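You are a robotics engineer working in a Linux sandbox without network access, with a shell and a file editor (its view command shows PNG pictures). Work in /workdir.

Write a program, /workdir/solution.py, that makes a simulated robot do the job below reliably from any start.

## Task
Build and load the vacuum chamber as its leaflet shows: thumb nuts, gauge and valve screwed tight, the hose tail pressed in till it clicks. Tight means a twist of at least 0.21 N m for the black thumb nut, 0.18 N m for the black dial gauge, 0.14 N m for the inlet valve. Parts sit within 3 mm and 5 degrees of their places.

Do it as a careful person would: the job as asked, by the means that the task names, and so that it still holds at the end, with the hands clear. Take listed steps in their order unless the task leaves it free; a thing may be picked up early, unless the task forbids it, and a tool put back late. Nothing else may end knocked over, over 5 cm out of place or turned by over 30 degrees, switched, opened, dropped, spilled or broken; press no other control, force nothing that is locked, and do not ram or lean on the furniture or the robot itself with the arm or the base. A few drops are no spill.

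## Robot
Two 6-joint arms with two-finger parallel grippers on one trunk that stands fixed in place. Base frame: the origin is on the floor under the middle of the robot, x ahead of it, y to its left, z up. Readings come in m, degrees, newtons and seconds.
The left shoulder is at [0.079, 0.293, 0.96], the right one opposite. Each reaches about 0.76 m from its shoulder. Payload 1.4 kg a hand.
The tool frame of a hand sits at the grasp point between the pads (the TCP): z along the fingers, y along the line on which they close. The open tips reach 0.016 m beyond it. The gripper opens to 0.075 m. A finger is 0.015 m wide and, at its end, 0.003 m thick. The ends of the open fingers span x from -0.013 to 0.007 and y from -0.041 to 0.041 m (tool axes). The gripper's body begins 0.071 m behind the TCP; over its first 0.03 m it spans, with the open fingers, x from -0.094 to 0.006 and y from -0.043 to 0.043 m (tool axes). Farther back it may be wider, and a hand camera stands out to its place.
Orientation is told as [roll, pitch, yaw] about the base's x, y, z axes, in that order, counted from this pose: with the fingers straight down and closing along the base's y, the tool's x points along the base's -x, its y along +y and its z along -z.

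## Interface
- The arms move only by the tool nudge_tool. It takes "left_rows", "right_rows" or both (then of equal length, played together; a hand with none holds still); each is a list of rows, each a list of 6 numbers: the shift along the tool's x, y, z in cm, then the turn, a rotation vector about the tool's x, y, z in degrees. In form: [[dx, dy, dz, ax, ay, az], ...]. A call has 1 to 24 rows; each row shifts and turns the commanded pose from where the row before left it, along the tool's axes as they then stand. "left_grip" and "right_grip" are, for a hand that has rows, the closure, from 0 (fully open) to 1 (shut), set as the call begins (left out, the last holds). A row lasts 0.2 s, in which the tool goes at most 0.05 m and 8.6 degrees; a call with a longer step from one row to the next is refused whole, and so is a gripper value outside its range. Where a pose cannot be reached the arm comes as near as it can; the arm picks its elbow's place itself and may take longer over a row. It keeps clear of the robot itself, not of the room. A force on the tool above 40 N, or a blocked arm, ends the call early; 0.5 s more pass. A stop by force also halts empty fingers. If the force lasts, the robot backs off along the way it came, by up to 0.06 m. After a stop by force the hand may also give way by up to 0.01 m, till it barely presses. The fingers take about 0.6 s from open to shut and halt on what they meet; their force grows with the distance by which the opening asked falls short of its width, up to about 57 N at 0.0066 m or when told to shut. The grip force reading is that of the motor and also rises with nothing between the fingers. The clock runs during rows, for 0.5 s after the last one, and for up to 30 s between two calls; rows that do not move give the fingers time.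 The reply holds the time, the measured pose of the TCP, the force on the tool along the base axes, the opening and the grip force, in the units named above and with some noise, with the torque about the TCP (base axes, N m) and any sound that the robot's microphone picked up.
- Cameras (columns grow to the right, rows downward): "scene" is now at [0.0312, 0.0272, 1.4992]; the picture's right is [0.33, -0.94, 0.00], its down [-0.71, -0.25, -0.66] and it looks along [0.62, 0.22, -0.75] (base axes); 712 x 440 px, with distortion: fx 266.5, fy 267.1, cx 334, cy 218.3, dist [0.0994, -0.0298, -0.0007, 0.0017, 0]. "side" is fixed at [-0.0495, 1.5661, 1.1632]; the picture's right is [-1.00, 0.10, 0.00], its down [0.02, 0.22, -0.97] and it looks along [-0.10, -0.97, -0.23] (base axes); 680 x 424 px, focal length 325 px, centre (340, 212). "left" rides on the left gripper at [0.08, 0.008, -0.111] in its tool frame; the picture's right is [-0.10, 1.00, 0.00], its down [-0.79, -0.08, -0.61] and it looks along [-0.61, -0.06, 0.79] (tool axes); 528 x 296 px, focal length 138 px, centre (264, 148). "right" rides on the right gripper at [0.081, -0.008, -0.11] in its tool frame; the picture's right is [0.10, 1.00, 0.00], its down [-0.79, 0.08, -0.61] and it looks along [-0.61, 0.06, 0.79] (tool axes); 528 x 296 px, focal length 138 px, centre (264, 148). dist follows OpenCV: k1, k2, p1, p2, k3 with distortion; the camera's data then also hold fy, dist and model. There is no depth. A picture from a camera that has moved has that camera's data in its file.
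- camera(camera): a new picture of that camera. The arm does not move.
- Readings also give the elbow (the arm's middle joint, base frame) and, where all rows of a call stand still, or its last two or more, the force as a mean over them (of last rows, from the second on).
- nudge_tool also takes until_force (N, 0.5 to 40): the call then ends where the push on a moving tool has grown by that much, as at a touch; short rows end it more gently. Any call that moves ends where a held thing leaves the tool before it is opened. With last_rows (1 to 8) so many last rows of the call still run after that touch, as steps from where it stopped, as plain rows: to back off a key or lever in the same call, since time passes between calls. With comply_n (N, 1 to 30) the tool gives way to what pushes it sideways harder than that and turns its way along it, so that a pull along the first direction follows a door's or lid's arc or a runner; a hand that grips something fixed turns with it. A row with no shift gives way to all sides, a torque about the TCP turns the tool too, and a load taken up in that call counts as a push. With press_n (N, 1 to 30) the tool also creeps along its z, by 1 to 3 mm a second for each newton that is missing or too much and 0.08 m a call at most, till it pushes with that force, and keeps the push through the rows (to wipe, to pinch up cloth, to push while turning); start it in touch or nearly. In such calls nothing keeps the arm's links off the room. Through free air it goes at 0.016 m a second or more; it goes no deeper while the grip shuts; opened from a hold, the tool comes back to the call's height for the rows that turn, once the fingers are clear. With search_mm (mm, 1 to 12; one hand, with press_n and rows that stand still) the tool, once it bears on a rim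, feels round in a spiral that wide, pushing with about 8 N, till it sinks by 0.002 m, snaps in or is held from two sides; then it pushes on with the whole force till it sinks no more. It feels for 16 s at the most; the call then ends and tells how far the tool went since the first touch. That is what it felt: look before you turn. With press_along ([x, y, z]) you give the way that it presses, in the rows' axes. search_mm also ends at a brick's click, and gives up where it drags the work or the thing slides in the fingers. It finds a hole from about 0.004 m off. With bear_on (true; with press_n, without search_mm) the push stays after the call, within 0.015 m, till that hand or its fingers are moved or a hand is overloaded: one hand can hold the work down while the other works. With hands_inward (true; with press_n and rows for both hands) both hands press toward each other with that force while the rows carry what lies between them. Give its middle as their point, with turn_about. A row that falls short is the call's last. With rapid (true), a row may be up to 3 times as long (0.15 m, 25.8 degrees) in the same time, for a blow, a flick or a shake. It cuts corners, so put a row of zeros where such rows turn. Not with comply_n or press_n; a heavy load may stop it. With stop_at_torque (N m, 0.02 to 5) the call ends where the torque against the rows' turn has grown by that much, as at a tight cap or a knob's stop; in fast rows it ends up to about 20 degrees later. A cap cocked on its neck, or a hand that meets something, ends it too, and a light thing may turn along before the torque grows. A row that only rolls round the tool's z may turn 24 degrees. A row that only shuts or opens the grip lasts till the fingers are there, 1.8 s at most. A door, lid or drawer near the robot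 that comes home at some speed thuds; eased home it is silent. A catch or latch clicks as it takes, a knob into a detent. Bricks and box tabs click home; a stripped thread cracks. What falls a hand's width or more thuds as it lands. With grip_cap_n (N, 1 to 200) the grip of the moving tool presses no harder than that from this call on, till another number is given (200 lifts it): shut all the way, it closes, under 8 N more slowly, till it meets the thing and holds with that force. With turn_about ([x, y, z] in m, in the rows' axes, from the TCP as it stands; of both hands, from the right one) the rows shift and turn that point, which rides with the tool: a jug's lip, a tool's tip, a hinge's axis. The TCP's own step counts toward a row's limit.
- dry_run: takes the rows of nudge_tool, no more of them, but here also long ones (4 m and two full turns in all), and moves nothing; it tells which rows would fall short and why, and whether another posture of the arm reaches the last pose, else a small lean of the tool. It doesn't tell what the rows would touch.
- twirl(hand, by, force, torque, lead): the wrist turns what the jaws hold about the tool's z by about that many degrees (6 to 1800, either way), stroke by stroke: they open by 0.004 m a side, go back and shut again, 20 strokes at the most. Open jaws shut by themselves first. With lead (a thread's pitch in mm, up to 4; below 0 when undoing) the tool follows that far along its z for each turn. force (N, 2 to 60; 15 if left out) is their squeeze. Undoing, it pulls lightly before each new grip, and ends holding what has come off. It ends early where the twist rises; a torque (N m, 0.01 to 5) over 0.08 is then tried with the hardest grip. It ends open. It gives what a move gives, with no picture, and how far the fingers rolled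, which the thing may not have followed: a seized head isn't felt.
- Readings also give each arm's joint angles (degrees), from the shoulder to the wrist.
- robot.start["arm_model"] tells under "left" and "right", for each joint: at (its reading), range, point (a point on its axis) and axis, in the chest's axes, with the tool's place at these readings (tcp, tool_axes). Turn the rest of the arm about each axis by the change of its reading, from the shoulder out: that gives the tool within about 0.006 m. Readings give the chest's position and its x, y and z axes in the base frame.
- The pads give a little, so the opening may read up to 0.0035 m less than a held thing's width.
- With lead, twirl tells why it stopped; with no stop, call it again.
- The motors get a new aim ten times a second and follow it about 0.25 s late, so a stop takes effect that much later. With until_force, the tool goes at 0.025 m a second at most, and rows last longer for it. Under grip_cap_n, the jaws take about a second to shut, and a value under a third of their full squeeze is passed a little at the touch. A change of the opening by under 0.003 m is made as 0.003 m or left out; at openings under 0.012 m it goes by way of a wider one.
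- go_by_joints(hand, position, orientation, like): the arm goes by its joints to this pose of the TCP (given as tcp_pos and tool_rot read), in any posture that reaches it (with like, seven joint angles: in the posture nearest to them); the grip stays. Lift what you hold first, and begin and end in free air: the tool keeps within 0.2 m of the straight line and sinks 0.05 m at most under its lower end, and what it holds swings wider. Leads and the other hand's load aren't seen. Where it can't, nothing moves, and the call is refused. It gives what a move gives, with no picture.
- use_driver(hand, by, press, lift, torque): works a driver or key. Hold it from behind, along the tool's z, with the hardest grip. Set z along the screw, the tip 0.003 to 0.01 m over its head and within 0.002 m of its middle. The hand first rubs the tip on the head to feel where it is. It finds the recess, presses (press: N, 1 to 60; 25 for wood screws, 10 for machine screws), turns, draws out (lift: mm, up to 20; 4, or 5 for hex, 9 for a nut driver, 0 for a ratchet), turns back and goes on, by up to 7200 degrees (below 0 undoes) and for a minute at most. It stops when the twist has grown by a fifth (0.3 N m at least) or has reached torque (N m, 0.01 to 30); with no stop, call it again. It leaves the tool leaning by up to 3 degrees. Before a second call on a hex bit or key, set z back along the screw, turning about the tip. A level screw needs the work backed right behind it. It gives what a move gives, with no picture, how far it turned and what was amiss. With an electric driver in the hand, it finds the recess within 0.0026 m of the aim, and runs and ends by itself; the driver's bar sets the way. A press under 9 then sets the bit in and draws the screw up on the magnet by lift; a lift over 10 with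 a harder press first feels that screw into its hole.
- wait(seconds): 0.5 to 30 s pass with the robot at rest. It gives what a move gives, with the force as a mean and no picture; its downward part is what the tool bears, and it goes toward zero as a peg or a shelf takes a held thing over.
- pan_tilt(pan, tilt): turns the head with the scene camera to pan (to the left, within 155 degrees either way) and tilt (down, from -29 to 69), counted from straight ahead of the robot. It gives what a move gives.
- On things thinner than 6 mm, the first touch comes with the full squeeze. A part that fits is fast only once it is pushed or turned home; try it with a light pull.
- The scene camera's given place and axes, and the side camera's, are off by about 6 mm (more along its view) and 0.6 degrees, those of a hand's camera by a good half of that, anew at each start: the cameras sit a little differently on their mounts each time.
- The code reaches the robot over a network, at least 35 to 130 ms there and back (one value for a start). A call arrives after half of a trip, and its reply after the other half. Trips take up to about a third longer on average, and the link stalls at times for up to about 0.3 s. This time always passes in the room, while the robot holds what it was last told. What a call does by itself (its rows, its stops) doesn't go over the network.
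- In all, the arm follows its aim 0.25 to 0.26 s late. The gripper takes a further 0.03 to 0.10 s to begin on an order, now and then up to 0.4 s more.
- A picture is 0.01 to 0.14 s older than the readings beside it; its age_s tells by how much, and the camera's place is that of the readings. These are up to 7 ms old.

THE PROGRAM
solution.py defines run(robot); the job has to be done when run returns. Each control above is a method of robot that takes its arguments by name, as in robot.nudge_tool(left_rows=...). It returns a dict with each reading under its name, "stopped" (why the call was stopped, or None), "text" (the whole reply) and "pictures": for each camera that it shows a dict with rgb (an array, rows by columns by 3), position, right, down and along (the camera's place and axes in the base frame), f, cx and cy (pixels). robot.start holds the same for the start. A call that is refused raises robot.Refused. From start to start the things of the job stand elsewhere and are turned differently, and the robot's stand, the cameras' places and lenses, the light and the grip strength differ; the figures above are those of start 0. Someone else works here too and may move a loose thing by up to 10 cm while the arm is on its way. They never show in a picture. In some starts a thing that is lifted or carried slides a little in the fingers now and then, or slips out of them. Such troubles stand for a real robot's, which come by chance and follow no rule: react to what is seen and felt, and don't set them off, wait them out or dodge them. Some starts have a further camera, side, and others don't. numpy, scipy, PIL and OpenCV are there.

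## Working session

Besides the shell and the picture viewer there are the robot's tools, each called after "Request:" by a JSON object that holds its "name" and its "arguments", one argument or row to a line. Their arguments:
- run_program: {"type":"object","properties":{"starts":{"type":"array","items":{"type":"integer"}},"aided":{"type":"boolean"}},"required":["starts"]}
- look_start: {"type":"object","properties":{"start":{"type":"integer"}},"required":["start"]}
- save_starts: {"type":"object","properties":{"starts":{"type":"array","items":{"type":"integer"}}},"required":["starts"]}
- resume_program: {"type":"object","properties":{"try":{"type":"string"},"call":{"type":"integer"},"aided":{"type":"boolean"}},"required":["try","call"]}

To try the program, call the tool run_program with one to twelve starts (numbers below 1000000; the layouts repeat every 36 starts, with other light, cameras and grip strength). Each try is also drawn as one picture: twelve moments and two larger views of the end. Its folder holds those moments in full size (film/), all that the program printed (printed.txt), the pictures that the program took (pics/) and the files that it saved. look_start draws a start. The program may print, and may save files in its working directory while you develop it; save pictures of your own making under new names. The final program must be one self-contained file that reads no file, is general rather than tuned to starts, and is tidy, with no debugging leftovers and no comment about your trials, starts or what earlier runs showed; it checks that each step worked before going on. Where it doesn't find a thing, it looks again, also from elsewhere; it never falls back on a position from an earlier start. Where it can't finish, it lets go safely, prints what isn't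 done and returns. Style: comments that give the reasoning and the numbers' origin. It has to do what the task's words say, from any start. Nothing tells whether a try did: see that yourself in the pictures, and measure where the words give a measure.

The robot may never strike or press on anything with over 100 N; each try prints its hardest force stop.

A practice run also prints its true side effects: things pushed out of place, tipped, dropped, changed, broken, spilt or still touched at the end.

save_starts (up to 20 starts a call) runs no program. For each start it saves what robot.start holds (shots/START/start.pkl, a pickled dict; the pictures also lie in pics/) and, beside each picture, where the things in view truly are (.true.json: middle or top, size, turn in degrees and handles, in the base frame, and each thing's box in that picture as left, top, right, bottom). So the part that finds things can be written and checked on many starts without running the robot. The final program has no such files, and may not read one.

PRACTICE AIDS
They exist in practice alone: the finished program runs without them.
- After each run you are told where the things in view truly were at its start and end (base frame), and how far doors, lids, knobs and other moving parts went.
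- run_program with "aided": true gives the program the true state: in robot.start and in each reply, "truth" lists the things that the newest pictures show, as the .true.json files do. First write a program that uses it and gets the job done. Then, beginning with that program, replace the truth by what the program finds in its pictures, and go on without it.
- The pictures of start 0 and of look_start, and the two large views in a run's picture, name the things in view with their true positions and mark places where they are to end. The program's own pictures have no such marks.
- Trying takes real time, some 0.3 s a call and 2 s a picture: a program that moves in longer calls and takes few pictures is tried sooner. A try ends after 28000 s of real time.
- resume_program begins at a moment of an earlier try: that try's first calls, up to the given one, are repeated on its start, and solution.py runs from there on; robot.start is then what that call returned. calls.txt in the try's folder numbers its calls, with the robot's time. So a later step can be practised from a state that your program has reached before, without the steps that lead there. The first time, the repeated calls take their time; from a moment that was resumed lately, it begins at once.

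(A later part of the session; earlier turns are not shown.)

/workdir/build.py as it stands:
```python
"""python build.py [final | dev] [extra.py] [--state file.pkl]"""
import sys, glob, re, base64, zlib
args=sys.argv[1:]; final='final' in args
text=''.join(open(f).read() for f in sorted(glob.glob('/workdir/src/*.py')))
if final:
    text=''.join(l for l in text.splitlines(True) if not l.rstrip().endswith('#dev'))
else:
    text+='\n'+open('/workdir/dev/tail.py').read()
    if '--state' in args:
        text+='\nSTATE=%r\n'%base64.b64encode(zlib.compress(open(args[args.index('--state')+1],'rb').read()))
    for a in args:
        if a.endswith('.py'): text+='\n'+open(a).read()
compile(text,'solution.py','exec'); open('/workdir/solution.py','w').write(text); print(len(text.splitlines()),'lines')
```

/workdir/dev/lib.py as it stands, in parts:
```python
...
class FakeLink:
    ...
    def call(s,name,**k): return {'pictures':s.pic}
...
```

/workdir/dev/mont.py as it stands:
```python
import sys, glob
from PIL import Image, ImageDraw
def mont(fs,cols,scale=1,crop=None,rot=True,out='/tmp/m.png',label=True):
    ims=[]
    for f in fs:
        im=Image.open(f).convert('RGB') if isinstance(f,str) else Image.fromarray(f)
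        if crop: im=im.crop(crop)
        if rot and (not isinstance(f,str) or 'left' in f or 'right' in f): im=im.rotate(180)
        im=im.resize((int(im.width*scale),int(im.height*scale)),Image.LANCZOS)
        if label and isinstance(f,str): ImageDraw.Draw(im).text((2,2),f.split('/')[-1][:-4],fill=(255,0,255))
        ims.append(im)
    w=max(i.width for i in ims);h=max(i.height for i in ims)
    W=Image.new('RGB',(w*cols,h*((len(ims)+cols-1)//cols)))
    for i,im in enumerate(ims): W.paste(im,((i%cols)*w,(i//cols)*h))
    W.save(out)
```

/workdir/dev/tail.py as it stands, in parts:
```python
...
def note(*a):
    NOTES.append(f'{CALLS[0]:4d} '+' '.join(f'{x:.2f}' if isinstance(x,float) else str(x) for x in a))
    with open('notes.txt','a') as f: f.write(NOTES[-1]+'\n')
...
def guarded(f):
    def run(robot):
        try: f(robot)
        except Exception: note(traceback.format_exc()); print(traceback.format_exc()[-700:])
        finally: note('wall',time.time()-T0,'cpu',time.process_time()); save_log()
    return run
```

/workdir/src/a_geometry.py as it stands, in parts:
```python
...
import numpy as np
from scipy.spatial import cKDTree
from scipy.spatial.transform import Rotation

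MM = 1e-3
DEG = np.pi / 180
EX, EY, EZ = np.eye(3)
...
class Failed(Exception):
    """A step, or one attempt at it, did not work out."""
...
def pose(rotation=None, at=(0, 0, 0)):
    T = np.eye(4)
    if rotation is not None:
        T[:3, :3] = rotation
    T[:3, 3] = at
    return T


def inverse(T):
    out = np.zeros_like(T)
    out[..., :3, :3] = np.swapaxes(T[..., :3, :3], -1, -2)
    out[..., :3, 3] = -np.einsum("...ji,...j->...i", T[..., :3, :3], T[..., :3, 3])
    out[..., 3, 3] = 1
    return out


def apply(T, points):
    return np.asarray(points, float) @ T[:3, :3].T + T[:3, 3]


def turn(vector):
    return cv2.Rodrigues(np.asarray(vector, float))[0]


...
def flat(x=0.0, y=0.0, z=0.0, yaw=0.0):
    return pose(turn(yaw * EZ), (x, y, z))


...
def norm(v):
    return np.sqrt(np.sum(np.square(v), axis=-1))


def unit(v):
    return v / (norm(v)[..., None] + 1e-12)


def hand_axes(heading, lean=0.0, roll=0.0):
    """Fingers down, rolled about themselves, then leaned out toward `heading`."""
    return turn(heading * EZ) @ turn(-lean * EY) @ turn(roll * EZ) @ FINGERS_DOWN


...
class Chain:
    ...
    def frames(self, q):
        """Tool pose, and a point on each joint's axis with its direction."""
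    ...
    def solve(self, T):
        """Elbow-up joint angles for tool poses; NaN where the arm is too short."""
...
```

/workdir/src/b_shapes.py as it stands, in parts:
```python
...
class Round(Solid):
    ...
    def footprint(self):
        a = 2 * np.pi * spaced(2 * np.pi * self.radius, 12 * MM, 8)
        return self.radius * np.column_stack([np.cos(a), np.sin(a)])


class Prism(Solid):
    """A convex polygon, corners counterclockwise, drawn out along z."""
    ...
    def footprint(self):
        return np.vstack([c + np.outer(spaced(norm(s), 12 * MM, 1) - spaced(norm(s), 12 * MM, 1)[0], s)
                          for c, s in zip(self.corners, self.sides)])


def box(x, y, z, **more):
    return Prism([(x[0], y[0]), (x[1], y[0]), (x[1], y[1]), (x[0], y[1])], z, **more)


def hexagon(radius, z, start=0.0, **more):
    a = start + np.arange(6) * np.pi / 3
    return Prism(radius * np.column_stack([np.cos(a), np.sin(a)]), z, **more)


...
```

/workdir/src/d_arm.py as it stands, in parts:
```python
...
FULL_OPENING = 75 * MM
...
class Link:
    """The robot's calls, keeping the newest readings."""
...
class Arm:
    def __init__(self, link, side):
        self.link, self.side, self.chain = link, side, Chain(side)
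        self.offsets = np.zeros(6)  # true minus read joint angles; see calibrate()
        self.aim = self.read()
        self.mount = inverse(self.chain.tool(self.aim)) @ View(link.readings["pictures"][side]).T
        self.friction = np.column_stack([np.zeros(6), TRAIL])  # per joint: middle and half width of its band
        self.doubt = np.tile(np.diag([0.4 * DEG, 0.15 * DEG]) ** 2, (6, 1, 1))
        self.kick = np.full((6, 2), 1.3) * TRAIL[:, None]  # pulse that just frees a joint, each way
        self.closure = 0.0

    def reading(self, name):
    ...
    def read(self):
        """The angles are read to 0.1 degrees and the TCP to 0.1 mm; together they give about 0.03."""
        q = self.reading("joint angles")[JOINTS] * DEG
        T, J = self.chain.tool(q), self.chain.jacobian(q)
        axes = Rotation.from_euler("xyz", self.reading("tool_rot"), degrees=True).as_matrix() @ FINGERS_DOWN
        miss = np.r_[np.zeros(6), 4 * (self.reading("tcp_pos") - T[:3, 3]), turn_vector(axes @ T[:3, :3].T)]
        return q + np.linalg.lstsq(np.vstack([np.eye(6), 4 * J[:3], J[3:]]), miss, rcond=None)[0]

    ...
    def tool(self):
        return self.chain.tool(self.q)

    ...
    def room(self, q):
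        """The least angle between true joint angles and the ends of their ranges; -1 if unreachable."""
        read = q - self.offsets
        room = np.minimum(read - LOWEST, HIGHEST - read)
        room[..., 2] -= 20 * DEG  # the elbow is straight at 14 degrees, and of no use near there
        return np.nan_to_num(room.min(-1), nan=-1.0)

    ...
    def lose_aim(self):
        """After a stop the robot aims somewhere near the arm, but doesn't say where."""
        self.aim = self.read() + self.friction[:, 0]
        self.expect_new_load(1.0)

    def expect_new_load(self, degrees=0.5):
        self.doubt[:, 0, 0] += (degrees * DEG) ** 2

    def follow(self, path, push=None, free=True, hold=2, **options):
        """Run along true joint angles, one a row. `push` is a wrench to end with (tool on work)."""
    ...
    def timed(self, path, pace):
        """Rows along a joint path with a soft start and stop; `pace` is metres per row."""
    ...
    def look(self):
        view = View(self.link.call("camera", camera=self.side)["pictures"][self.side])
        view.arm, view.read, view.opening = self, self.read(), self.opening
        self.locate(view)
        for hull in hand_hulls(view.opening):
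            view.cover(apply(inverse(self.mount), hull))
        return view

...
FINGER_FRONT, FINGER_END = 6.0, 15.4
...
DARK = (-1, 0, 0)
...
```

View /tmp/m.png

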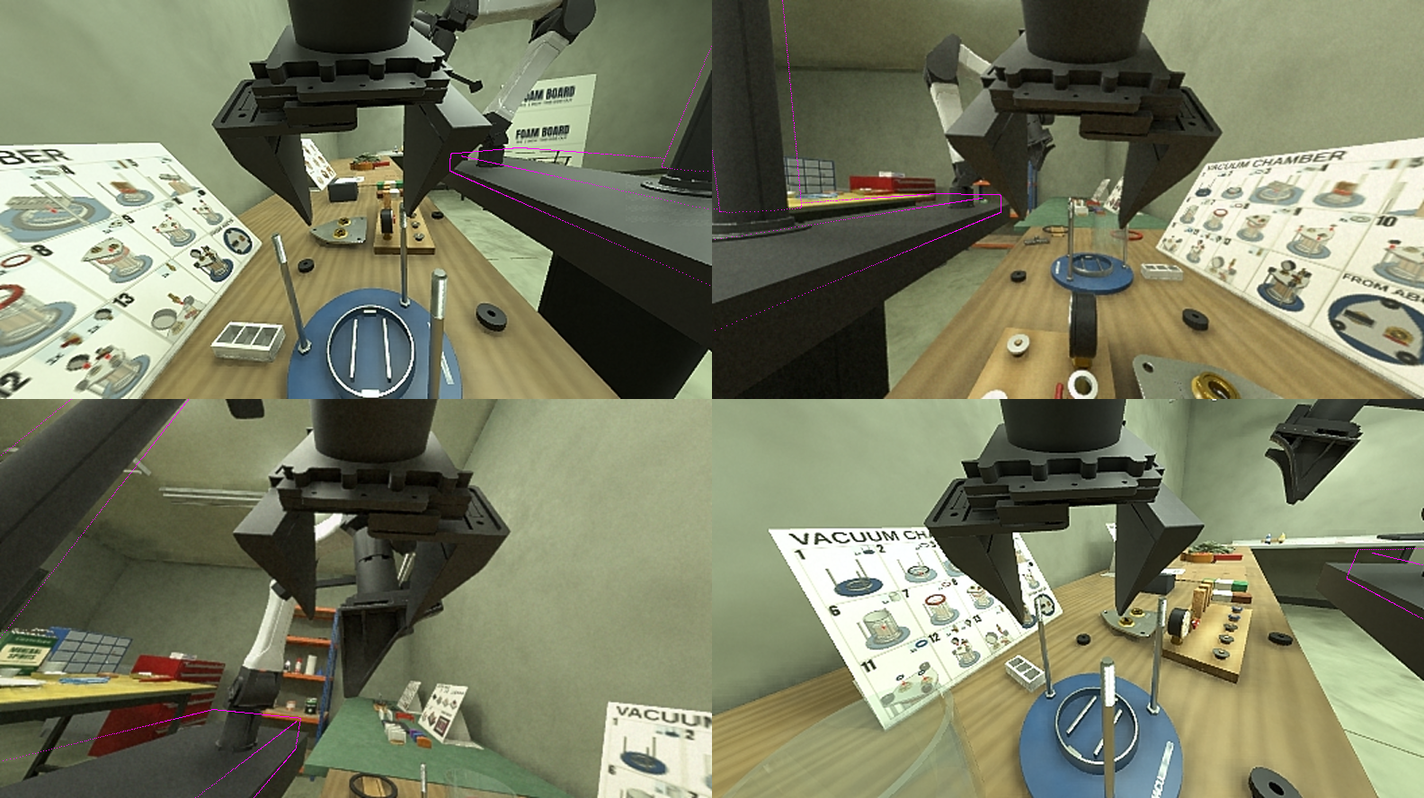

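```bash
cd /workdir
cat > src/f_parts.py <<'E'


# ---------------------------------------------------------------------------
# The parts. Sizes (mm) were measured from close-up pictures. A part's origin is the
# middle of the face it stands on; the base's label and the gauge's dial face its -y.
# ---------------------------------------------------------------------------

TABLE = 0.74
LIGHT, BLUE, RED = (1, -0.4, 0.4), (-0.4, -0.5, 0.8), (-0.3, 1, 0)
STEEL_ON_BLUE, STEEL_ON_WOOD, BRASS = (1, 0.2, -0.3), (0, -0.7, 0.7), (0, 0.6, -1)
RODS = [(0, 74), (-56.7, -47.6), (56.7, -47.6)]
POCKETS = (-24, 0, 24)
PORTS = {"gauge": (-32, 0), "valve": (32, 0)}


def mark(radius, z, **more):
    """A circle drawn on a face: the mouth of a hole."""
    return Round(radius, (z - 0.1, z), edges="t", clear=True, **more)


def base_solids():
    solids = [Round(88, (0, 12), tone=BLUE), Round(46.25, (12, 25.6), hole=43.65, edges="tT", tone=STEEL_ON_BLUE),
              box((-30.2, 30.2), (-76, -70.1), (12, 12.1), edges="t", tone=STEEL_ON_BLUE)]
    for side in (1, -1):
        solids.append(box((-30, 30), (-1.6, 1.6), (12, 20), at=(0, 17.75 * side), edges="t", tone=STEEL_ON_BLUE))
        solids.append(box((-1.7, 1.7), (-8, 8), (12, 20), at=(40.3 * side, 0), edges="t", tone=STEEL_ON_BLUE))
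    for at in RODS:
        solids += [hexagon(7.6, (12, 17.7), at=at, edges="t", tone=STEEL_ON_BLUE),
                   Round(3.9, (17.7, 132), at=at, edges="s"), Round(3.9, (132, 159.3), at=at, edges="ts")]
    return solids


def lid_solids():
    a = np.arange(72) * 5 * DEG
    circle = np.column_stack([np.cos(a), np.sin(a)])
    rim = np.vstack([63 * circle] + [14.1 * circle[::3] + at for at in RODS])
    solids = [Prism(rim[ConvexHull(rim).vertices], (0, 6), edges="t", tone=STEEL_ON_WOOD)]
    solids += [mark(4.6, 6, at=at, tone=DARK) for at in RODS]
    for at in PORTS.values():
        solids += [Round(18.3, (6, 6.5), at=at, edges="t", tone=BRASS), hexagon(15, (6.5, 16), at=at, edges=""),
                   mark(7, 14.7, at=at, tone=DARK)]
    return solids


def cradle_walls():
    return ([box((-37.5, 37.5), (-2, 2), (0, 20), at=(0, 13 * side)) for side in (1, -1)]
            + [box((-1.2, 1.2), (-15, 15), (0, 20), at=(x, 0)) for x in (-36.3, -12, 12, 36.3)]
            + [box((-37.5, 37.5), (-15, 15), (0, 4))])


def gauge_solids():
    dial = pose(turn(90 * DEG * EX), (0, 0, 42 * MM))
    return [Round(26, (-11, 11), frame=dial), box((-6.7, 6.7), (-6.7, 6.7), (3, 17), edges="s"),
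            Round(9.8, (0, 3), edges="bs"), Round(6.4, (-12, 0), edges="bs")]


def valve_solids():
    return [hexagon(11.5, (0, 8), edges="bs"), Round(11, (8, 30), edges="s"), Round(9.5, (30, 43.7), edges="ts"),
            mark(5, 43.7, tone=DARK), box((-16.5, 16.5), (-20, -15.2), (13, 23), tone=RED),
            Round(6.4, (-12, 0), edges="bs")]


TRAY_TOP = 18
PEGS = [(55.7 * k, 0) for k in range(-2, 3)]
TRAY_PLACES = [("washer", (*at, 26)) for at in PEGS[:3]] + [("ring", (*at, 26)) for at in PEGS[3:]] + [
    ("gauge", (-105.4, 65.5, TRAY_TOP)), ("valve", (-47.8, 65.5, TRAY_TOP)), ("tail", (-4, 65.5, TRAY_TOP))] + [
    ("blank", (37.1 + 44.5 * k, 65.5, 5)) for k in range(3)]

# kind: (solids as the cameras see them, how many times it repeats in a full turn; 0 for round)
SHAPES = {
    "base": (base_solids(), 1),
    "black gasket": ([Round(59.8, (0, 4), hole=48.5, edges="tbTB", tone=DARK)], 0),
    "cradle": ([box((-37.4, 37.4), (-14.9, 14.9), (0, 20), tone=LIGHT)] + [
        box((-10, 10), (-10.3, 10.3), (19.9, 20), at=(x, 0), edges="t", tone=DARK, clear=True) for x in POCKETS], 2),
    "blank": ([box((-10, 10), (-10, 10), (0, 80))], 4),
    "sinker": ([box((-38.8, 38.8), (-14.8, 14.8), (0, 12), edges="ts"), Round(6.5, (12, 24), edges="ts")], 2),
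    "tube": ([Round(54, (0, 110), hole=48.8, edges="tbsT", clear=True)], 0),
    "red gasket": ([Round(59.8, (0, 10), hole=46.8, edges="tbT", tone=RED)], 0),
    "lid": (lid_solids(), 1),
    "washer": ([Round(11, (0, 2), edges="tb"), mark(4.45, 2)], 0),
    "nut": ([Round(14.9, (4, 15), tone=DARK), Round(8, (0, 4), edges=""), mark(4, 15, tone=DARK)], 0),
    "ring": ([Round(10, (0, 3), hole=6.8, edges="tbT", tone=BLUE)], 0),
    "gauge": (gauge_solids(), 1),
    "valve": (valve_solids(), 1),
    "tail": ([Round(7, (0, 9)), Round(4, (9, 33), edges="ts"), Round(4.4, (-12, 0), edges="bs")], 0),
    "tray": ([box((-141, 147), (-26, 93.4), (0, TRAY_TOP), edges="tb")], 1),
}
BODIES = {  # where what a finger meets differs from what a camera sees
    "cradle": cradle_walls(),
    "tube": SHAPES["tube"][0],
    "tray": SHAPES["tray"][0] + [Round(5.5, (TRAY_TOP, 26), at=at) for at in PEGS],
}


class Thing:
    """A part or an obstacle, at the pose T."""

    def __init__(self, kind, T, body=None):
        self.kind, self.T = kind, T
        self.solids, self.symmetry = SHAPES.get(kind, ([], 1))
        self.body = body or BODIES.get(kind) or [s for s in self.solids if not s.clear]
        self.corners = np.vstack([apply(s.frame, np.column_stack([ring, np.full(len(ring), z)]))
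                                  for s in self.body for ring in [s.footprint()] for z in (s.low, s.high)])
        self.bounds = self.corners.min(0), self.corners.max(0)
        self.fitted = False  # built into the chamber

    def distance(self, points, far):
        """Distance of points from the thing; any over `far` may be given as too small, but not under it."""
        p = apply(inverse(self.T), points)
        distance = norm(np.maximum(np.maximum(self.bounds[0] - p, p - self.bounds[1]), 0))
        near = distance < far
        if near.any():
            distance[near] = np.min([s.distance(p[near]) for s in self.body], 0)
        return distance

    def yaws(self, step=10 * DEG):
        """The turns about its own axis that leave it looking the same."""
        return np.arange(0, 2 * np.pi - 1e-6, 2 * np.pi / self.symmetry if self.symmetry else step)
E
sed -i 's/from scipy.spatial import cKDTree/from scipy.spatial import ConvexHull, cKDTree/' src/a_geometry.py
cat > src/h_planning.py <<'E'


# ---------------------------------------------------------------------------
# Keeping clear. An arm is a cloud of balls (x, y, z, radius); the robot itself keeps
# clear only of its own body.
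# ---------------------------------------------------------------------------

def finger_balls():
    """One finger with its pad at y = 0: a wedge, narrow at the tip. Rows: z, back edge's x, thickness."""
    balls = []
    for z, back, thick in ((14, -6, 3), (10.5, -9.5, 3.4), (6, -13.5, 4), (0, -19, 4.8), (-8, -26, 6), (-17, -34, 9),
                           (-28, -45, 14), (-42, -60, 20), (-57, -94, 26)):
        r = thick / 2
        count = int((FINGER_FRONT - back - thick) / max(1.7 * r, 4)) + 2
        balls += [(x, r, z, r) for x in np.linspace(back + r, FINGER_FRONT - r, count)]
    return np.array(balls)


FINGER_BALLS = finger_balls()


def hand_balls(sign, opening):
    fingers = FINGER_BALLS + [0, opening / MM / 2, 0, 0]
    plate = [(x, y, -80, 14) for x in np.linspace(-82, -6, 5) for y in (-31, -10.5, 10.5, 31)]
    motor = [(-44, 0, z, 31) for z in (-110, -135, -160, -185)] + [(-82, 0, -102, 14)]
    camera = [(x, sign * x / 10, -120, 7) for x in range(-10, 75, 10)] + [(87, 8.5 * sign, -119, 17)]
    return np.vstack([fingers, fingers * [1, -1, 1, 1], plate, motor, camera]) * MM


def arm_balls(arm, q, opening, load=None):
    """Middles (..., n, 3) and radii for joint angles q; `load` is more balls in the tool's axes."""
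    T, points, axes = arm.chain.frames(q)
    hand = hand_balls(arm.chain.sign, opening)
    hand = hand if load is None else np.vstack([hand, load])
    shoulder, elbow, knuckle, wrist = (points[..., k, :] for k in (1, 2, 3, 4))
    out = arm.chain.sign * axes[..., 4, :]
    links = [wrist + 0.06 * out, knuckle + 0.04 * out] + [
        a + share * (b - a) for a, b in ((knuckle, elbow), (elbow, shoulder)) for share in (0, 0.2, 0.4, 0.6)]
    middles = np.concatenate([np.stack(links, -2),
                              hand[:, :3] @ np.swapaxes(T[..., :3, :3], -1, -2) + T[..., None, :3, 3]], -2)
    return middles, np.r_[np.full(len(links), 0.045), hand[:, 3]]


LINK_BALLS = 10
TRUNK = [box((-100, 150), (-440, 440), (780, 865)), Round(40, (865, 1600))]


class Space:
    """What one arm has to keep clear of: the table, the trunk, the things and the other arm."""

    def __init__(self, arm, things, other, load=None):
        self.arm, self.load, self.things = arm, load, list(things) + [Thing("trunk", np.eye(4), TRUNK)]
        middles, radii = arm_balls(other, other.q, FULL_OPENING, other.load)
        self.other = middles[radii > 5 * MM], radii[radii > 5 * MM]
        self.other_bounds = middles.min(0) - 0.15, middles.max(0) + 0.15

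    def gaps(self, q, opening, far=0.03):
        """Each ball's gap to the nearest obstacle, up to `far`."""
        middles, radii = arm_balls(self.arm, q, opening, self.load)
        points, radii = middles.reshape(-1, 3), np.broadcast_to(radii, middles.shape[:-1]).ravel()
        gap = np.minimum(points[:, 2] - TABLE - radii, far)
        for thing in self.things:
            reach = apply(thing.T, thing.corners)
            near = np.all((points > reach.min(0) - (far + radii)[:, None])
                          & (points < reach.max(0) + (far + radii)[:, None]), 1)
            if near.any():
                gap[near] = np.minimum(gap[near], thing.distance(points[near], far + radii[near]) - radii[near])
        near = (radii > 5 * MM) & np.all((points > self.other_bounds[0]) & (points < self.other_bounds[1]), 1)
        if near.any():
            # The robot's own guard bends a move that brings the arms within a few centimetres.
            between = (cdist(points[near], self.other[0]) - self.other[1]).min(1) - radii[near] - 0.025
            gap[near] = np.minimum(gap[near], between)
        return gap.reshape(middles.shape[:-1])

    def clearance(self, q, opening):
        return self.gaps(q, opening).min(-1)

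    def leg(self, a, b):
        count = int(np.abs((b - a) * [0.6, 0.6, 0.5, 0.3, 0.2, 0.15]).sum() / 0.015) + 2
        return np.linspace(a, b, count)

    def route(self, start, goal, opening, margin=0.018):
        """Joint angles from start to goal with `margin` all round; near its ends, with what these have."""
        ends = self.chain_points(np.array([start, goal]))
        at_ends = self.gaps(np.array([start, goal]), opening) - 1.5 * MM

        def clear(a, b):
            path = self.leg(a, b)
            gone = norm(self.chain_points(path)[:, None] - ends).max(-1)
            wanted = np.minimum((at_ends + 0.15 * gone[..., None]).min(1), margin)
            return np.all(self.gaps(path, opening) >= wanted)

        if clear(start, goal):
            return self.leg(start, goal)
        random = np.random.default_rng(0)
        trees = [[start]], [[goal]]
        for attempt in range(400):
            tree, other = trees[attempt % 2], trees[1 - attempt % 2]
            branch = tree[0] if attempt < 40 else tree[random.integers(len(tree))]
            via = self.higher(branch[-1], other[0][0], random)
            if via is not None and clear(branch[-1], via):
                tree.append(branch + [via])
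                for far_branch in sorted(other, key=lambda b: len(b) + norm(b[-1] - via))[:4]:
                    if clear(via, far_branch[-1]):
                        corners = (tree[-1] + far_branch[::-1])[::1 - 2 * (attempt % 2)]
                        return np.vstack([self.leg(a, b) for a, b in zip(corners, corners[1:])])
        raise Failed(f"no clear way for the {self.arm.side} arm")

    def chain_points(self, q):
        T = self.arm.chain.tool(q)
        return np.stack([T[..., :3, 3], T[..., :3, :3] @ np.array([0.087, 0, -0.119]) + T[..., :3, 3]], -2)

    def higher(self, q, toward, random):
        """A random posture above q; the hand tips outward where it has to, to get that high."""
        chain = self.arm.chain
        if random.random() < 0.4:
            q = q + random.uniform(0, 0.6) * (toward - q) + random.normal(0, 8 * DEG, 6)
        T = chain.tool(q)
        out = unit((T[:3, 3] - chain.root) * [1, 1, 0])
        by = random.uniform(0.03, 0.2) * EZ - random.uniform(0, 0.12) * out * (random.random() < 0.4)
        for tip in np.arange(0, 50, 10) * DEG:
            via = chain.solve(pose(turn(tip * np.cross(out, EZ)) @ T[:3, :3], T[:3, 3] + by))
            if self.arm.room(via) > 2 * DEG:
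                return via
        return None
E
sed -i 's/^from scipy.spatial.transform/from scipy.spatial.distance import cdist\nfrom scipy.spatial.transform/' src/a_geometry.py
python - <<'E'
s=open('/workdir/src/d_arm.py').read()
s=s.replace('''        """After a stop the robot aims somewhere near the arm, but doesn't say where."""
        self.aim = self.read() + self.friction[:, 0]
        self.expect_new_load(1.0)
''','''        """After a stop the robot aims at where the arm stands."""
        self.aim = self.read()
''')
s=s.replace("        self.closure = 0.0\n","        self.closure, self.load = 0.0, None  # load: balls round what it holds, in the tool's axes\n")
open('/workdir/src/d_arm.py','w').write(s)
E
cat > dev/t2.py <<'E'
SURVEY=[((.30,.42,.99),5,10,0),((.47,.44,.98),-20,30,15),((.50,.22,.98),-25,28,-20),((.36,.22,.98),-55,20,-35),((.33,.13,.99),10,20,25),((.45,.05,.99),-35,42,0),((.27,.26,.97),-30,5,10)]
def _t(robot):
    link=Link(robot); A={h:Arm(link,h) for h in ('left','right')}
    fence=Thing('all',flat(),[box((170,900),(-900,900),(700,915))])
    def go(a,q):
        o=A['left' if a.side=='right' else 'right']; t=time.process_time()
        path=Space(a,[fence],o).route(a.q,q,.075); a.follow(a.timed(path,.035)); note(a.side,len(path),time.process_time()-t,(a.q-q)/DEG)
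    def park(a): go(a,a.chain.solve(pose(hand_axes(55*DEG*a.chain.sign,25*DEG),(.24,.56*a.chain.sign,1.06))))
    for a in A.values(): park(a)
    link.call('pan_tilt',pan=4,tilt=55); link.call('camera',camera='scene')
    for a in A.values():
        s=a.chain.sign
        for p,h,l,r in SURVEY:
            go(a,a.chain.solve(pose(hand_axes(s*h*DEG,l*DEG,s*r*DEG),np.array(p)*[1,s,1]))); a.look()
        park(a)
    link.call('pan_tilt',pan=-20,tilt=45); link.call('camera',camera='scene')
run=guarded(_t)
E
python - <<'E'
exec(open('/workdir/dev/lib.py').read())
exec(open('/workdir/dev/t2.py').read().split('\n')[0])
for h in ('left',):
    c=Chain(h); s=c.sign
    for p,hh,l,r in SURVEY+[((.24,.56,1.06),55,25,0)]: print(c.solve(pose(hand_axes(s*hh*DEG,l*DEG,s*r*DEG),np.array(p)*[1,s,1]))/DEG)
E
python build.py dev/t2.py
```

```text
[-25.485  -0.491 101.881  69.231  86.516 -20.199]
[-24.214  23.629  77.455  56.436  69.594 -25.117]
[ 10.875  21.59   80.686  50.447  83.421 -32.527]
[ 15.864  -3.399 108.005  59.629  77.533 -72.403]
[ 32.05    0.164 101.928  62.785 103.243  65.284]
[32.183 13.958 93.93  30.146 88.116 -2.094]
[ 11.307  -7.582 113.274  69.57   88.399  -8.626]
[-55.337  -1.531  88.594  67.938  89.857  -0.306]
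1157 lines
```

Request:
{"name": "run_program", "arguments": {
  "starts": [0,2,3,6,8,10,11,12,13,14]
}}

```text
start 0: the program ran to its end; ended at 71 s after 37 calls; force stops 0; side effects: none; picture: runs/011_start0/film.png
truly, at the start (base frame, m): chamber base middle [0.515, 0.11, 0.82], turned -83.0 degrees; flat black gasket middle [0.462, 0.455, 0.754], turned -86.0 degrees; red rim gasket middle [0.682, 0.48, 0.745], turned -173.0 degrees; clear chamber tube middle [0.613, 0.297, 0.795], turned 98.0 degrees; white blank cradle middle [0.496, 0.261, 0.75], turned -155.0 degrees; steel sinker weight middle [0.4, 0.31, 0.752], turned -95.0 degrees; chamber lid middle [0.621, -0.1, 0.76], turned -80.0 degrees; maple pen blank middle [0.449, -0.217, 0.785], turned -82.0 degrees; maple pen blank middle [0.455, -0.261, 0.785], turned -82.0 degrees; maple pen blank middle [0.461, -0.306, 0.785], turned -82.0 degrees; wide steel washer middle [0.363, -0.077, 0.767], turned -82.0 degrees; wide steel washer middle [0.37, -0.133, 0.767], turned -82.0 degrees; wide steel washer middle [0.378, -0.188, 0.767], turned -82.0 degrees; blue sealing ring middle [0.386, -0.244, 0.767], turned -82.0 degrees; blue sealing ring middle [0.393, -0.299, 0.767], turned -82.0 degrees; black thumb nut middle [0.343, 0.351, 0.747], turned 45.0 degrees
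truly, at the end (base frame, m): chamber base middle [0.515, 0.11, 0.82], turned -83.0 degrees; flat black gasket middle [0.462, 0.455, 0.754], turned -86.0 degrees; red rim gasket middle [0.682, 0.48, 0.745], turned -173.0 degrees; clear chamber tube middle [0.613, 0.297, 0.795], turned 98.0 degrees; white blank cradle middle [0.496, 0.261, 0.75], turned -155.0 degrees; steel sinker weight middle [0.4, 0.31, 0.752], turned -95.0 degrees; chamber lid middle [0.621, -0.1, 0.76], turned -80.0 degrees; maple pen blank middle [0.449, -0.217, 0.785], turned -82.0 degrees; maple pen blank middle [0.455, -0.261, 0.785], turned -82.0 degrees; maple pen blank middle [0.461, -0.306, 0.785], turned -82.0 degrees; wide steel washer middle [0.363, -0.077, 0.767], turned -82.0 degrees; wide steel washer middle [0.37, -0.133, 0.767], turned -82.0 degrees; wide steel washer middle [0.378, -0.188, 0.767], turned -82.0 degrees; blue sealing ring middle [0.386, -0.244, 0.767], turned -82.0 degrees; black thumb nut middle [0.343, 0.351, 0.747], turned 45.0 degrees; black thumb nut middle [0.356, 0.23, 0.747], turned -132.0 degrees

start 2: the program ran to its end; ended at 68 s after 36 calls; force stops 0; side effects: none; picture: runs/011_start2/film.png
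truly, at the start (base frame, m): chamber base middle [0.621, 0.117, 0.82], turned -177.0 degrees; flat black gasket middle [0.523, 0.481, 0.754], turned -107.0 degrees; red rim gasket middle [0.696, 0.448, 0.745], turned 88.0 degrees; clear chamber tube middle [0.682, 0.307, 0.795], turned -98.0 degrees; white blank cradle middle [0.524, 0.277, 0.75], turned 105.0 degrees; steel sinker weight middle [0.456, 0.155, 0.752], turned 69.0 degrees; chamber lid middle [0.678, -0.107, 0.76], turned -86.0 degrees; maple pen blank middle [0.53, -0.198, 0.785], turned -83.0 degrees; maple pen blank middle [0.536, -0.243, 0.785], turned -83.0 degrees; maple pen blank middle [0.541, -0.288, 0.785], turned -83.0 degrees; wide steel washer middle [0.447, -0.057, 0.767], turned -83.0 degrees; wide steel washer middle [0.454, -0.113, 0.767], turned -83.0 degrees; wide steel washer middle [0.46, -0.168, 0.767], turned -83.0 degrees; blue sealing ring middle [0.467, -0.224, 0.767], turned -83.0 degrees; blue sealing ring middle [0.474, -0.28, 0.767], turned -83.0 degrees; black thumb nut middle [0.535, 0.371, 0.747], turned 170.0 degrees
truly, at the end (base frame, m): chamber base middle [0.621, 0.117, 0.82], turned -177.0 degrees; flat black gasket middle [0.523, 0.481, 0.754], turned -107.0 degrees; red rim gasket middle [0.696, 0.448, 0.745], turned 88.0 degrees; clear chamber tube middle [0.682, 0.307, 0.795], turned -98.0 degrees; white blank cradle middle [0.524, 0.277, 0.75], turned 105.0 degrees; steel sinker weight middle [0.456, 0.155, 0.752], turned 69.0 degrees; chamber lid middle [0.678, -0.107, 0.76], turned -86.0 degrees; maple pen blank middle [0.53, -0.198, 0.785], turned -83.0 degrees; maple pen blank middle [0.536, -0.243, 0.785], turned -83.0 degrees; maple pen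 blank middle [0.541, -0.288, 0.785], turned -83.0 degrees; wide steel washer middle [0.447, -0.057, 0.767], turned -83.0 degrees; wide steel washer middle [0.454, -0.113, 0.767], turned -83.0 degrees; wide steel washer middle [0.46, -0.168, 0.767], turned -83.0 degrees; blue sealing ring middle [0.467, -0.224, 0.767], turned -83.0 degrees; blue sealing ring middle [0.474, -0.28, 0.767], turned -83.0 degrees; black thumb nut middle [0.535, 0.371, 0.747], turned 170.0 degrees

start 3: the program ran to its end; ended at 68 s after 37 calls; force stops 0; side effects: none; picture: runs/011_start3/film.png
truly, at the start (base frame, m): chamber base middle [0.622, 0.029, 0.82], turned -93.0 degrees; flat black gasket middle [0.493, 0.371, 0.754], turned -104.0 degrees; red rim gasket middle [0.672, 0.371, 0.745], turned 175.0 degrees; clear chamber tube middle [0.583, 0.213, 0.795], turned 100.0 degrees; white blank cradle middle [0.463, 0.177, 0.75], turned -103.0 degrees; steel sinker weight middle [0.393, 0.147, 0.752], turned 111.0 degrees; chamber lid middle [0.653, -0.24, 0.76], turned -96.0 degrees; maple pen blank middle [0.52, -0.322, 0.785], turned -91.0 degrees; maple pen blank middle [0.519, -0.367, 0.785], turned -91.0 degrees; maple pen blank middle [0.518, -0.412, 0.785], turned -91.0 degrees; wide steel washer middle [0.457, -0.17, 0.767], turned -91.0 degrees; wide steel washer middle [0.456, -0.226, 0.767], turned -91.0 degrees; wide steel washer middle [0.455, -0.282, 0.767], turned -91.0 degrees; blue sealing ring middle [0.453, -0.338, 0.767], turned -91.0 degrees; black thumb nut middle [0.449, 0.056, 0.747], turned 28.0 degrees; black thumb nut middle [0.636, -0.111, 0.747], turned -124.0 degrees
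truly, at the end (base frame, m): chamber base middle [0.622, 0.029, 0.82], turned -93.0 degrees; flat black gasket middle [0.493, 0.371, 0.754], turned -104.0 degrees; red rim gasket middle [0.672, 0.371, 0.745], turned 175.0 degrees; clear chamber tube middle [0.583, 0.213, 0.795], turned 100.0 degrees; white blank cradle middle [0.463, 0.177, 0.75], turned -103.0 degrees; steel sinker weight middle [0.393, 0.147, 0.752], turned 111.0 degrees; chamber lid middle [0.653, -0.24, 0.76], turned -96.0 degrees; maple pen blank middle [0.52, -0.322, 0.785], turned -91.0 degrees; maple pen blank middle [0.519, -0.367, 0.785], turned -91.0 degrees; maple pen blank middle [0.518, -0.412, 0.785], turned -91.0 degrees; wide steel washer middle [0.457, -0.17, 0.767], turned -91.0 degrees; wide steel washer middle [0.456, -0.226, 0.767], turned -91.0 degrees; wide steel washer middle [0.455, -0.282, 0.767], turned -91.0 degrees; blue sealing ring middle [0.453, -0.338, 0.767], turned -91.0 degrees; blue sealing ring middle [0.452, -0.394, 0.767], turned -91.0 degrees; black thumb nut middle [0.449, 0.056, 0.747], turned 28.0 degrees

start 6: the program ran to its end; ended at 71 s after 37 calls; force stops 0; side effects: none; picture: runs/011_start6/film.png
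truly, at the start (base frame, m): chamber base middle [0.552, 0.057, 0.82], turned -88.0 degrees; flat black gasket middle [0.43, 0.413, 0.754], turned -75.0 degrees; red rim gasket middle [0.704, 0.379, 0.745], turned -173.0 degrees; clear chamber tube middle [0.643, 0.232, 0.795], turned 91.0 degrees; white blank cradle middle [0.533, 0.249, 0.75], turned 71.0 degrees; steel sinker weight middle [0.36, 0.281, 0.752], turned -99.0 degrees; chamber lid middle [0.62, -0.193, 0.76], turned -108.0 degrees; maple pen blank middle [0.466, -0.293, 0.785], turned -84.0 degrees; maple pen blank middle [0.471, -0.338, 0.785], turned -84.0 degrees; maple pen blank middle [0.476, -0.383, 0.785], turned -84.0 degrees; wide steel washer middle [0.384, -0.152, 0.767], turned -84.0 degrees; wide steel washer middle [0.39, -0.207, 0.767], turned -84.0 degrees; wide steel washer middle [0.396, -0.263, 0.767], turned -84.0 degrees; blue sealing ring middle [0.403, -0.319, 0.767], turned -84.0 degrees; blue sealing ring middle [0.409, -0.374, 0.767], turned -84.0 degrees; black thumb nut middle [0.405, 0.174, 0.747], turned 133.0 degrees
truly, at the end (base frame, m): chamber base middle [0.552, 0.057, 0.82], turned -88.0 degrees; flat black gasket middle [0.43, 0.413, 0.754], turned -75.0 degrees; red rim gasket middle [0.704, 0.379, 0.745], turned -173.0 degrees; clear chamber tube middle [0.643, 0.232, 0.795], turned 91.0 degrees; white blank cradle middle [0.533, 0.249, 0.75], turned 71.0 degrees; steel sinker weight middle [0.36, 0.281, 0.752], turned -99.0 degrees; chamber lid middle [0.62, -0.193, 0.76], turned -108.0 degrees; maple pen blank middle [0.466, -0.293, 0.785], turned -84.0 degrees; maple pen blank middle [0.471, -0.338, 0.785], turned -84.0 degrees; maple pen blank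 middle [0.476, -0.383, 0.785], turned -84.0 degrees; wide steel washer middle [0.384, -0.152, 0.767], turned -84.0 degrees; wide steel washer middle [0.39, -0.207, 0.767], turned -84.0 degrees; wide steel washer middle [0.396, -0.263, 0.767], turned -84.0 degrees; blue sealing ring middle [0.403, -0.319, 0.767], turned -84.0 degrees; blue sealing ring middle [0.409, -0.374, 0.767], turned -84.0 degrees; black thumb nut middle [0.405, 0.174, 0.747], turned 133.0 degrees

start 8: the program ran to its end; ended at 70 s after 38 calls; force stops 0; side effects: none; picture: runs/011_start8/film.png
truly, at the start (base frame, m): chamber base middle [0.584, 0.09, 0.82], turned -90.0 degrees; flat black gasket middle [0.446, 0.415, 0.754], turned -94.0 degrees; red rim gasket middle [0.68, 0.475, 0.745], turned 17.0 degrees; clear chamber tube middle [0.668, 0.273, 0.795], turned -135.0 degrees; white blank cradle middle [0.527, 0.287, 0.75], turned -94.0 degrees; steel sinker weight middle [0.431, 0.243, 0.752], turned 47.0 degrees; chamber lid middle [0.654, -0.16, 0.76], turned -61.0 degrees; maple pen blank middle [0.499, -0.215, 0.785], turned -89.0 degrees; maple pen blank middle [0.5, -0.26, 0.785], turned -89.0 degrees; maple pen blank middle [0.501, -0.305, 0.785], turned -89.0 degrees; wide steel washer middle [0.429, -0.066, 0.767], turned -89.0 degrees; wide steel washer middle [0.431, -0.122, 0.767], turned -89.0 degrees; wide steel washer middle [0.432, -0.178, 0.767], turned -89.0 degrees; blue sealing ring middle [0.433, -0.234, 0.767], turned -89.0 degrees; blue sealing ring middle [0.435, -0.29, 0.767], turned -89.0 degrees; black thumb nut middle [0.72, 0.07, 0.747], turned -62.0 degrees
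truly, at the end (base frame, m): chamber base middle [0.584, 0.09, 0.82], turned -90.0 degrees; flat black gasket middle [0.446, 0.415, 0.754], turned -94.0 degrees; red rim gasket middle [0.68, 0.475, 0.745], turned 17.0 degrees; clear chamber tube middle [0.668, 0.273, 0.795], turned -135.0 degrees; white blank cradle middle [0.527, 0.287, 0.75], turned -94.0 degrees; steel sinker weight middle [0.431, 0.243, 0.752], turned 47.0 degrees; chamber lid middle [0.654, -0.16, 0.76], turned -61.0 degrees; maple pen blank middle [0.499, -0.215, 0.785], turned -89.0 degrees; maple pen blank middle [0.5, -0.26, 0.785], turned -89.0 degrees; maple pen blank middle [0.501, -0.305, 0.785], turned -89.0 degrees; wide steel washer middle [0.429, -0.066, 0.767], turned -89.0 degrees; wide steel washer middle [0.431, -0.122, 0.767], turned -89.0 degrees; wide steel washer middle [0.432, -0.178, 0.767], turned -89.0 degrees; blue sealing ring middle [0.433, -0.234, 0.767], turned -89.0 degrees; blue sealing ring middle [0.435, -0.29, 0.767], turned -89.0 degrees; black thumb nut middle [0.72, 0.07, 0.747], turned -62.0 degrees

start 10: the program ran to its end; ended at 70 s after 38 calls; force stops 0; side effects: none; picture: runs/011_start10/film.png
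truly, at the start (base frame, m): chamber base middle [0.563, 0.096, 0.82], turned -1.0 degrees; flat black gasket middle [0.399, 0.401, 0.754], turned -101.0 degrees; red rim gasket middle [0.674, 0.467, 0.745], turned 79.0 degrees; clear chamber tube middle [0.625, 0.319, 0.795], turned -95.0 degrees; white blank cradle middle [0.514, 0.43, 0.75], turned 101.0 degrees; steel sinker weight middle [0.481, 0.28, 0.752], turned 7.0 degrees; chamber lid middle [0.615, -0.159, 0.76], turned -104.0 degrees; maple pen blank middle [0.456, -0.218, 0.785], turned -79.0 degrees; maple pen blank middle [0.464, -0.262, 0.785], turned -79.0 degrees; maple pen blank middle [0.473, -0.306, 0.785], turned -79.0 degrees; wide steel washer middle [0.362, -0.083, 0.767], turned -79.0 degrees; wide steel washer middle [0.373, -0.138, 0.767], turned -79.0 degrees; wide steel washer middle [0.384, -0.193, 0.767], turned -79.0 degrees; blue sealing ring middle [0.394, -0.248, 0.767], turned -79.0 degrees; blue sealing ring middle [0.405, -0.303, 0.767], turned -79.0 degrees; black thumb nut middle [0.384, 0.164, 0.747], turned 94.0 degrees
truly, at the end (base frame, m): chamber base middle [0.563, 0.096, 0.82], turned -1.0 degrees; flat black gasket middle [0.399, 0.401, 0.754], turned -101.0 degrees; red rim gasket middle [0.674, 0.467, 0.745], turned 79.0 degrees; clear chamber tube middle [0.625, 0.319, 0.795], turned -95.0 degrees; white blank cradle middle [0.514, 0.43, 0.75], turned 101.0 degrees; steel sinker weight middle [0.481, 0.28, 0.752], turned 7.0 degrees; chamber lid middle [0.615, -0.159, 0.76], turned -104.0 degrees; maple pen blank middle [0.456, -0.218, 0.785], turned -79.0 degrees; maple pen blank middle [0.464, -0.262, 0.785], turned -79.0 degrees; maple pen blank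 middle [0.473, -0.306, 0.785], turned -79.0 degrees; wide steel washer middle [0.362, -0.083, 0.767], turned -79.0 degrees; wide steel washer middle [0.373, -0.138, 0.767], turned -79.0 degrees; wide steel washer middle [0.384, -0.193, 0.767], turned -79.0 degrees; blue sealing ring middle [0.394, -0.248, 0.767], turned -79.0 degrees; blue sealing ring middle [0.405, -0.303, 0.767], turned -79.0 degrees; black thumb nut middle [0.384, 0.164, 0.747], turned 94.0 degrees

start 11: the program ran to its end; ended at 70 s after 38 calls; force stops 0; side effects: none; picture: runs/011_start11/film.png
truly, at the start (base frame, m): chamber base middle [0.562, 0.033, 0.82], turned 93.0 degrees; flat black gasket middle [0.418, 0.404, 0.754], turned -125.0 degrees; red rim gasket middle [0.628, 0.395, 0.745], turned -54.0 degrees; clear chamber tube middle [0.557, 0.221, 0.795], turned -92.0 degrees; white blank cradle middle [0.375, 0.206, 0.75], turned -42.0 degrees; steel sinker weight middle [0.397, -0.029, 0.752], turned -5.0 degrees; chamber lid middle [0.558, -0.199, 0.76], turned -87.0 degrees; maple pen blank middle [0.389, -0.296, 0.785], turned -99.0 degrees; maple pen blank middle [0.381, -0.341, 0.785], turned -99.0 degrees; maple pen blank middle [0.374, -0.385, 0.785], turned -99.0 degrees; wide steel washer middle [0.347, -0.138, 0.767], turned -99.0 degrees; wide steel washer middle [0.338, -0.193, 0.767], turned -99.0 degrees; wide steel washer middle [0.329, -0.248, 0.767], turned -99.0 degrees; blue sealing ring middle [0.321, -0.304, 0.767], turned -99.0 degrees; blue sealing ring middle [0.312, -0.359, 0.767], turned -99.0 degrees; black thumb nut middle [0.337, 0.049, 0.747], turned 124.0 degrees
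truly, at the end (base frame, m): chamber base middle [0.562, 0.033, 0.82], turned 93.0 degrees; flat black gasket middle [0.418, 0.404, 0.754], turned -125.0 degrees; red rim gasket middle [0.628, 0.395, 0.745], turned -54.0 degrees; clear chamber tube middle [0.557, 0.221, 0.795], turned -92.0 degrees; white blank cradle middle [0.375, 0.206, 0.75], turned -42.0 degrees; steel sinker weight middle [0.397, -0.029, 0.752], turned -5.0 degrees; chamber lid middle [0.558, -0.199, 0.76], turned -87.0 degrees; maple pen blank middle [0.389, -0.296, 0.785], turned -99.0 degrees; maple pen blank middle [0.381, -0.341, 0.785], turned -99.0 degrees; maple pen blank middle [0.374, -0.385, 0.785], turned -99.0 degrees; wide steel washer middle [0.347, -0.138, 0.767], turned -99.0 degrees; wide steel washer middle [0.338, -0.193, 0.767], turned -99.0 degrees; wide steel washer middle [0.329, -0.248, 0.767], turned -99.0 degrees; blue sealing ring middle [0.321, -0.304, 0.767], turned -99.0 degrees; blue sealing ring middle [0.312, -0.359, 0.767], turned -99.0 degrees; black thumb nut middle [0.337, 0.049, 0.747], turned 124.0 degrees

start 12: the program ran to its end; ended at 72 s after 37 calls; force stops 0; side effects: none; picture: runs/011_start12/film.png
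truly, at the start (base frame, m): chamber base middle [0.53, 0.134, 0.82], turned -88.0 degrees; flat black gasket middle [0.475, 0.49, 0.754], turned -83.0 degrees; red rim gasket middle [0.69, 0.491, 0.745], turned 0.0 degrees; clear chamber tube middle [0.63, 0.336, 0.795], turned 171.0 degrees; white blank cradle middle [0.402, 0.363, 0.75], turned 91.0 degrees; steel sinker weight middle [0.471, 0.316, 0.752], turned -110.0 degrees; chamber lid middle [0.68, -0.143, 0.76], turned -88.0 degrees; maple pen blank middle [0.525, -0.194, 0.785], turned -86.0 degrees; maple pen blank middle [0.529, -0.238, 0.785], turned -86.0 degrees; maple pen blank middle [0.532, -0.283, 0.785], turned -86.0 degrees; wide steel washer middle [0.448, -0.049, 0.767], turned -86.0 degrees; wide steel washer middle [0.452, -0.105, 0.767], turned -86.0 degrees; wide steel washer middle [0.457, -0.161, 0.767], turned -86.0 degrees; blue sealing ring middle [0.461, -0.217, 0.767], turned -86.0 degrees; blue sealing ring middle [0.465, -0.272, 0.767], turned -86.0 degrees; black thumb nut middle [0.695, 0.153, 0.747], turned 164.0 degrees
truly, at the end (base frame, m): chamber base middle [0.53, 0.134, 0.82], turned -88.0 degrees; flat black gasket middle [0.475, 0.49, 0.754], turned -83.0 degrees; red rim gasket middle [0.69, 0.491, 0.745], turned 0.0 degrees; clear chamber tube middle [0.63, 0.336, 0.795], turned 171.0 degrees; white blank cradle middle [0.402, 0.363, 0.75], turned 91.0 degrees; steel sinker weight middle [0.471, 0.316, 0.752], turned -110.0 degrees; chamber lid middle [0.68, -0.143, 0.76], turned -88.0 degrees; maple pen blank middle [0.525, -0.194, 0.785], turned -86.0 degrees; maple pen blank middle [0.529, -0.238, 0.785], turned -86.0 degrees; maple pen blank middle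 [0.532, -0.283, 0.785], turned -86.0 degrees; wide steel washer middle [0.448, -0.049, 0.767], turned -86.0 degrees; wide steel washer middle [0.452, -0.105, 0.767], turned -86.0 degrees; wide steel washer middle [0.457, -0.161, 0.767], turned -86.0 degrees; blue sealing ring middle [0.461, -0.217, 0.767], turned -86.0 degrees; blue sealing ring middle [0.465, -0.272, 0.767], turned -86.0 degrees; black thumb nut middle [0.695, 0.153, 0.747], turned 164.0 degrees

start 13: the program ran to its end; ended at 73 s after 38 calls; force stops 0; side effects: none; picture: runs/011_start13/film.png
truly, at the start (base frame, m): chamber base middle [0.543, 0.103, 0.82], turned -90.0 degrees; flat black gasket middle [0.52, 0.467, 0.754], turned -110.0 degrees; red rim gasket middle [0.783, 0.441, 0.745], turned 110.0 degrees; clear chamber tube middle [0.626, 0.285, 0.795], turned 77.0 degrees; white blank cradle middle [0.723, 0.008, 0.75], turned -26.0 degrees; steel sinker weight middle [0.39, 0.434, 0.752], turned 101.0 degrees; chamber lid middle [0.663, -0.152, 0.76], turned -66.0 degrees; maple pen blank middle [0.491, -0.182, 0.785], turned -87.0 degrees; maple pen blank middle [0.493, -0.227, 0.785], turned -87.0 degrees; maple pen blank middle [0.495, -0.272, 0.785], turned -87.0 degrees; wide steel washer middle [0.418, -0.035, 0.767], turned -87.0 degrees; wide steel washer middle [0.421, -0.091, 0.767], turned -87.0 degrees; wide steel washer middle [0.424, -0.147, 0.767], turned -87.0 degrees; blue sealing ring middle [0.426, -0.203, 0.767], turned -87.0 degrees; blue sealing ring middle [0.429, -0.259, 0.767], turned -87.0 degrees; black thumb nut middle [0.728, 0.228, 0.747], turned -126.0 degrees
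truly, at the end (base frame, m): chamber base middle [0.543, 0.103, 0.82], turned -90.0 degrees; flat black gasket middle [0.52, 0.467, 0.754], turned -110.0 degrees; red rim gasket middle [0.783, 0.441, 0.745], turned 110.0 degrees; clear chamber tube middle [0.626, 0.285, 0.795], turned 77.0 degrees; white blank cradle middle [0.723, 0.008, 0.75], turned -26.0 degrees; steel sinker weight middle [0.39, 0.434, 0.752], turned 101.0 degrees; chamber lid middle [0.663, -0.152, 0.76], turned -66.0 degrees; maple pen blank middle [0.491, -0.182, 0.785], turned -87.0 degrees; maple pen blank middle [0.493, -0.227, 0.785], turned -87.0 degrees; maple pen blank middle [0.495, -0.272, 0.785], turned -87.0 degrees; wide steel washer middle [0.418, -0.035, 0.767], turned -87.0 degrees; wide steel washer middle [0.421, -0.091, 0.767], turned -87.0 degrees; wide steel washer middle [0.424, -0.147, 0.767], turned -87.0 degrees; blue sealing ring middle [0.426, -0.203, 0.767], turned -87.0 degrees; blue sealing ring middle [0.429, -0.259, 0.767], turned -87.0 degrees; black thumb nut middle [0.728, 0.228, 0.747], turned -126.0 degrees

start 14: the program ran to its end; ended at 71 s after 38 calls; force stops 0; side effects: none; picture: runs/011_start14/film.png
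truly, at the start (base frame, m): chamber base middle [0.482, 0.129, 0.82], turned -179.0 degrees; flat black gasket middle [0.35, 0.462, 0.754], turned -95.0 degrees; red rim gasket middle [0.656, 0.472, 0.745], turned 103.0 degrees; clear chamber tube middle [0.567, 0.324, 0.795], turned -174.0 degrees; white blank cradle middle [0.337, 0.307, 0.75], turned -47.0 degrees; steel sinker weight middle [0.32, 0.099, 0.752], turned 167.0 degrees; chamber lid middle [0.59, -0.152, 0.76], turned -90.0 degrees; maple pen blank middle [0.441, -0.179, 0.785], turned -90.0 degrees; maple pen blank middle [0.441, -0.224, 0.785], turned -90.0 degrees; maple pen blank middle [0.441, -0.269, 0.785], turned -90.0 degrees; wide steel washer middle [0.374, -0.03, 0.767], turned -90.0 degrees; wide steel washer middle [0.374, -0.086, 0.767], turned -90.0 degrees; wide steel washer middle [0.375, -0.142, 0.767], turned -90.0 degrees; blue sealing ring middle [0.375, -0.198, 0.767], turned -90.0 degrees; blue sealing ring middle [0.375, -0.254, 0.767], turned -90.0 degrees; black thumb nut middle [0.3, 0.0, 0.747], turned -129.0 degrees
truly, at the end (base frame, m): chamber base middle [0.482, 0.129, 0.82], turned -179.0 degrees; flat black gasket middle [0.35, 0.462, 0.754], turned -95.0 degrees; red rim gasket middle [0.656, 0.472, 0.745], turned 103.0 degrees; clear chamber tube middle [0.567, 0.324, 0.795], turned -174.0 degrees; white blank cradle middle [0.337, 0.307, 0.75], turned -47.0 degrees; steel sinker weight middle [0.32, 0.099, 0.752], turned 167.0 degrees; chamber lid middle [0.59, -0.152, 0.76], turned -90.0 degrees; maple pen blank middle [0.441, -0.179, 0.785], turned -90.0 degrees; maple pen blank middle [0.441, -0.224, 0.785], turned -90.0 degrees; maple pen blank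 middle [0.441, -0.269, 0.785], turned -90.0 degrees; wide steel washer middle [0.374, -0.03, 0.767], turned -90.0 degrees; wide steel washer middle [0.374, -0.086, 0.767], turned -90.0 degrees; wide steel washer middle [0.375, -0.142, 0.767], turned -90.0 degrees; blue sealing ring middle [0.375, -0.198, 0.767], turned -90.0 degrees; blue sealing ring middle [0.375, -0.254, 0.767], turned -90.0 degrees; black thumb nut middle [0.3, 0.0, 0.747], turned -129.0 degrees
```

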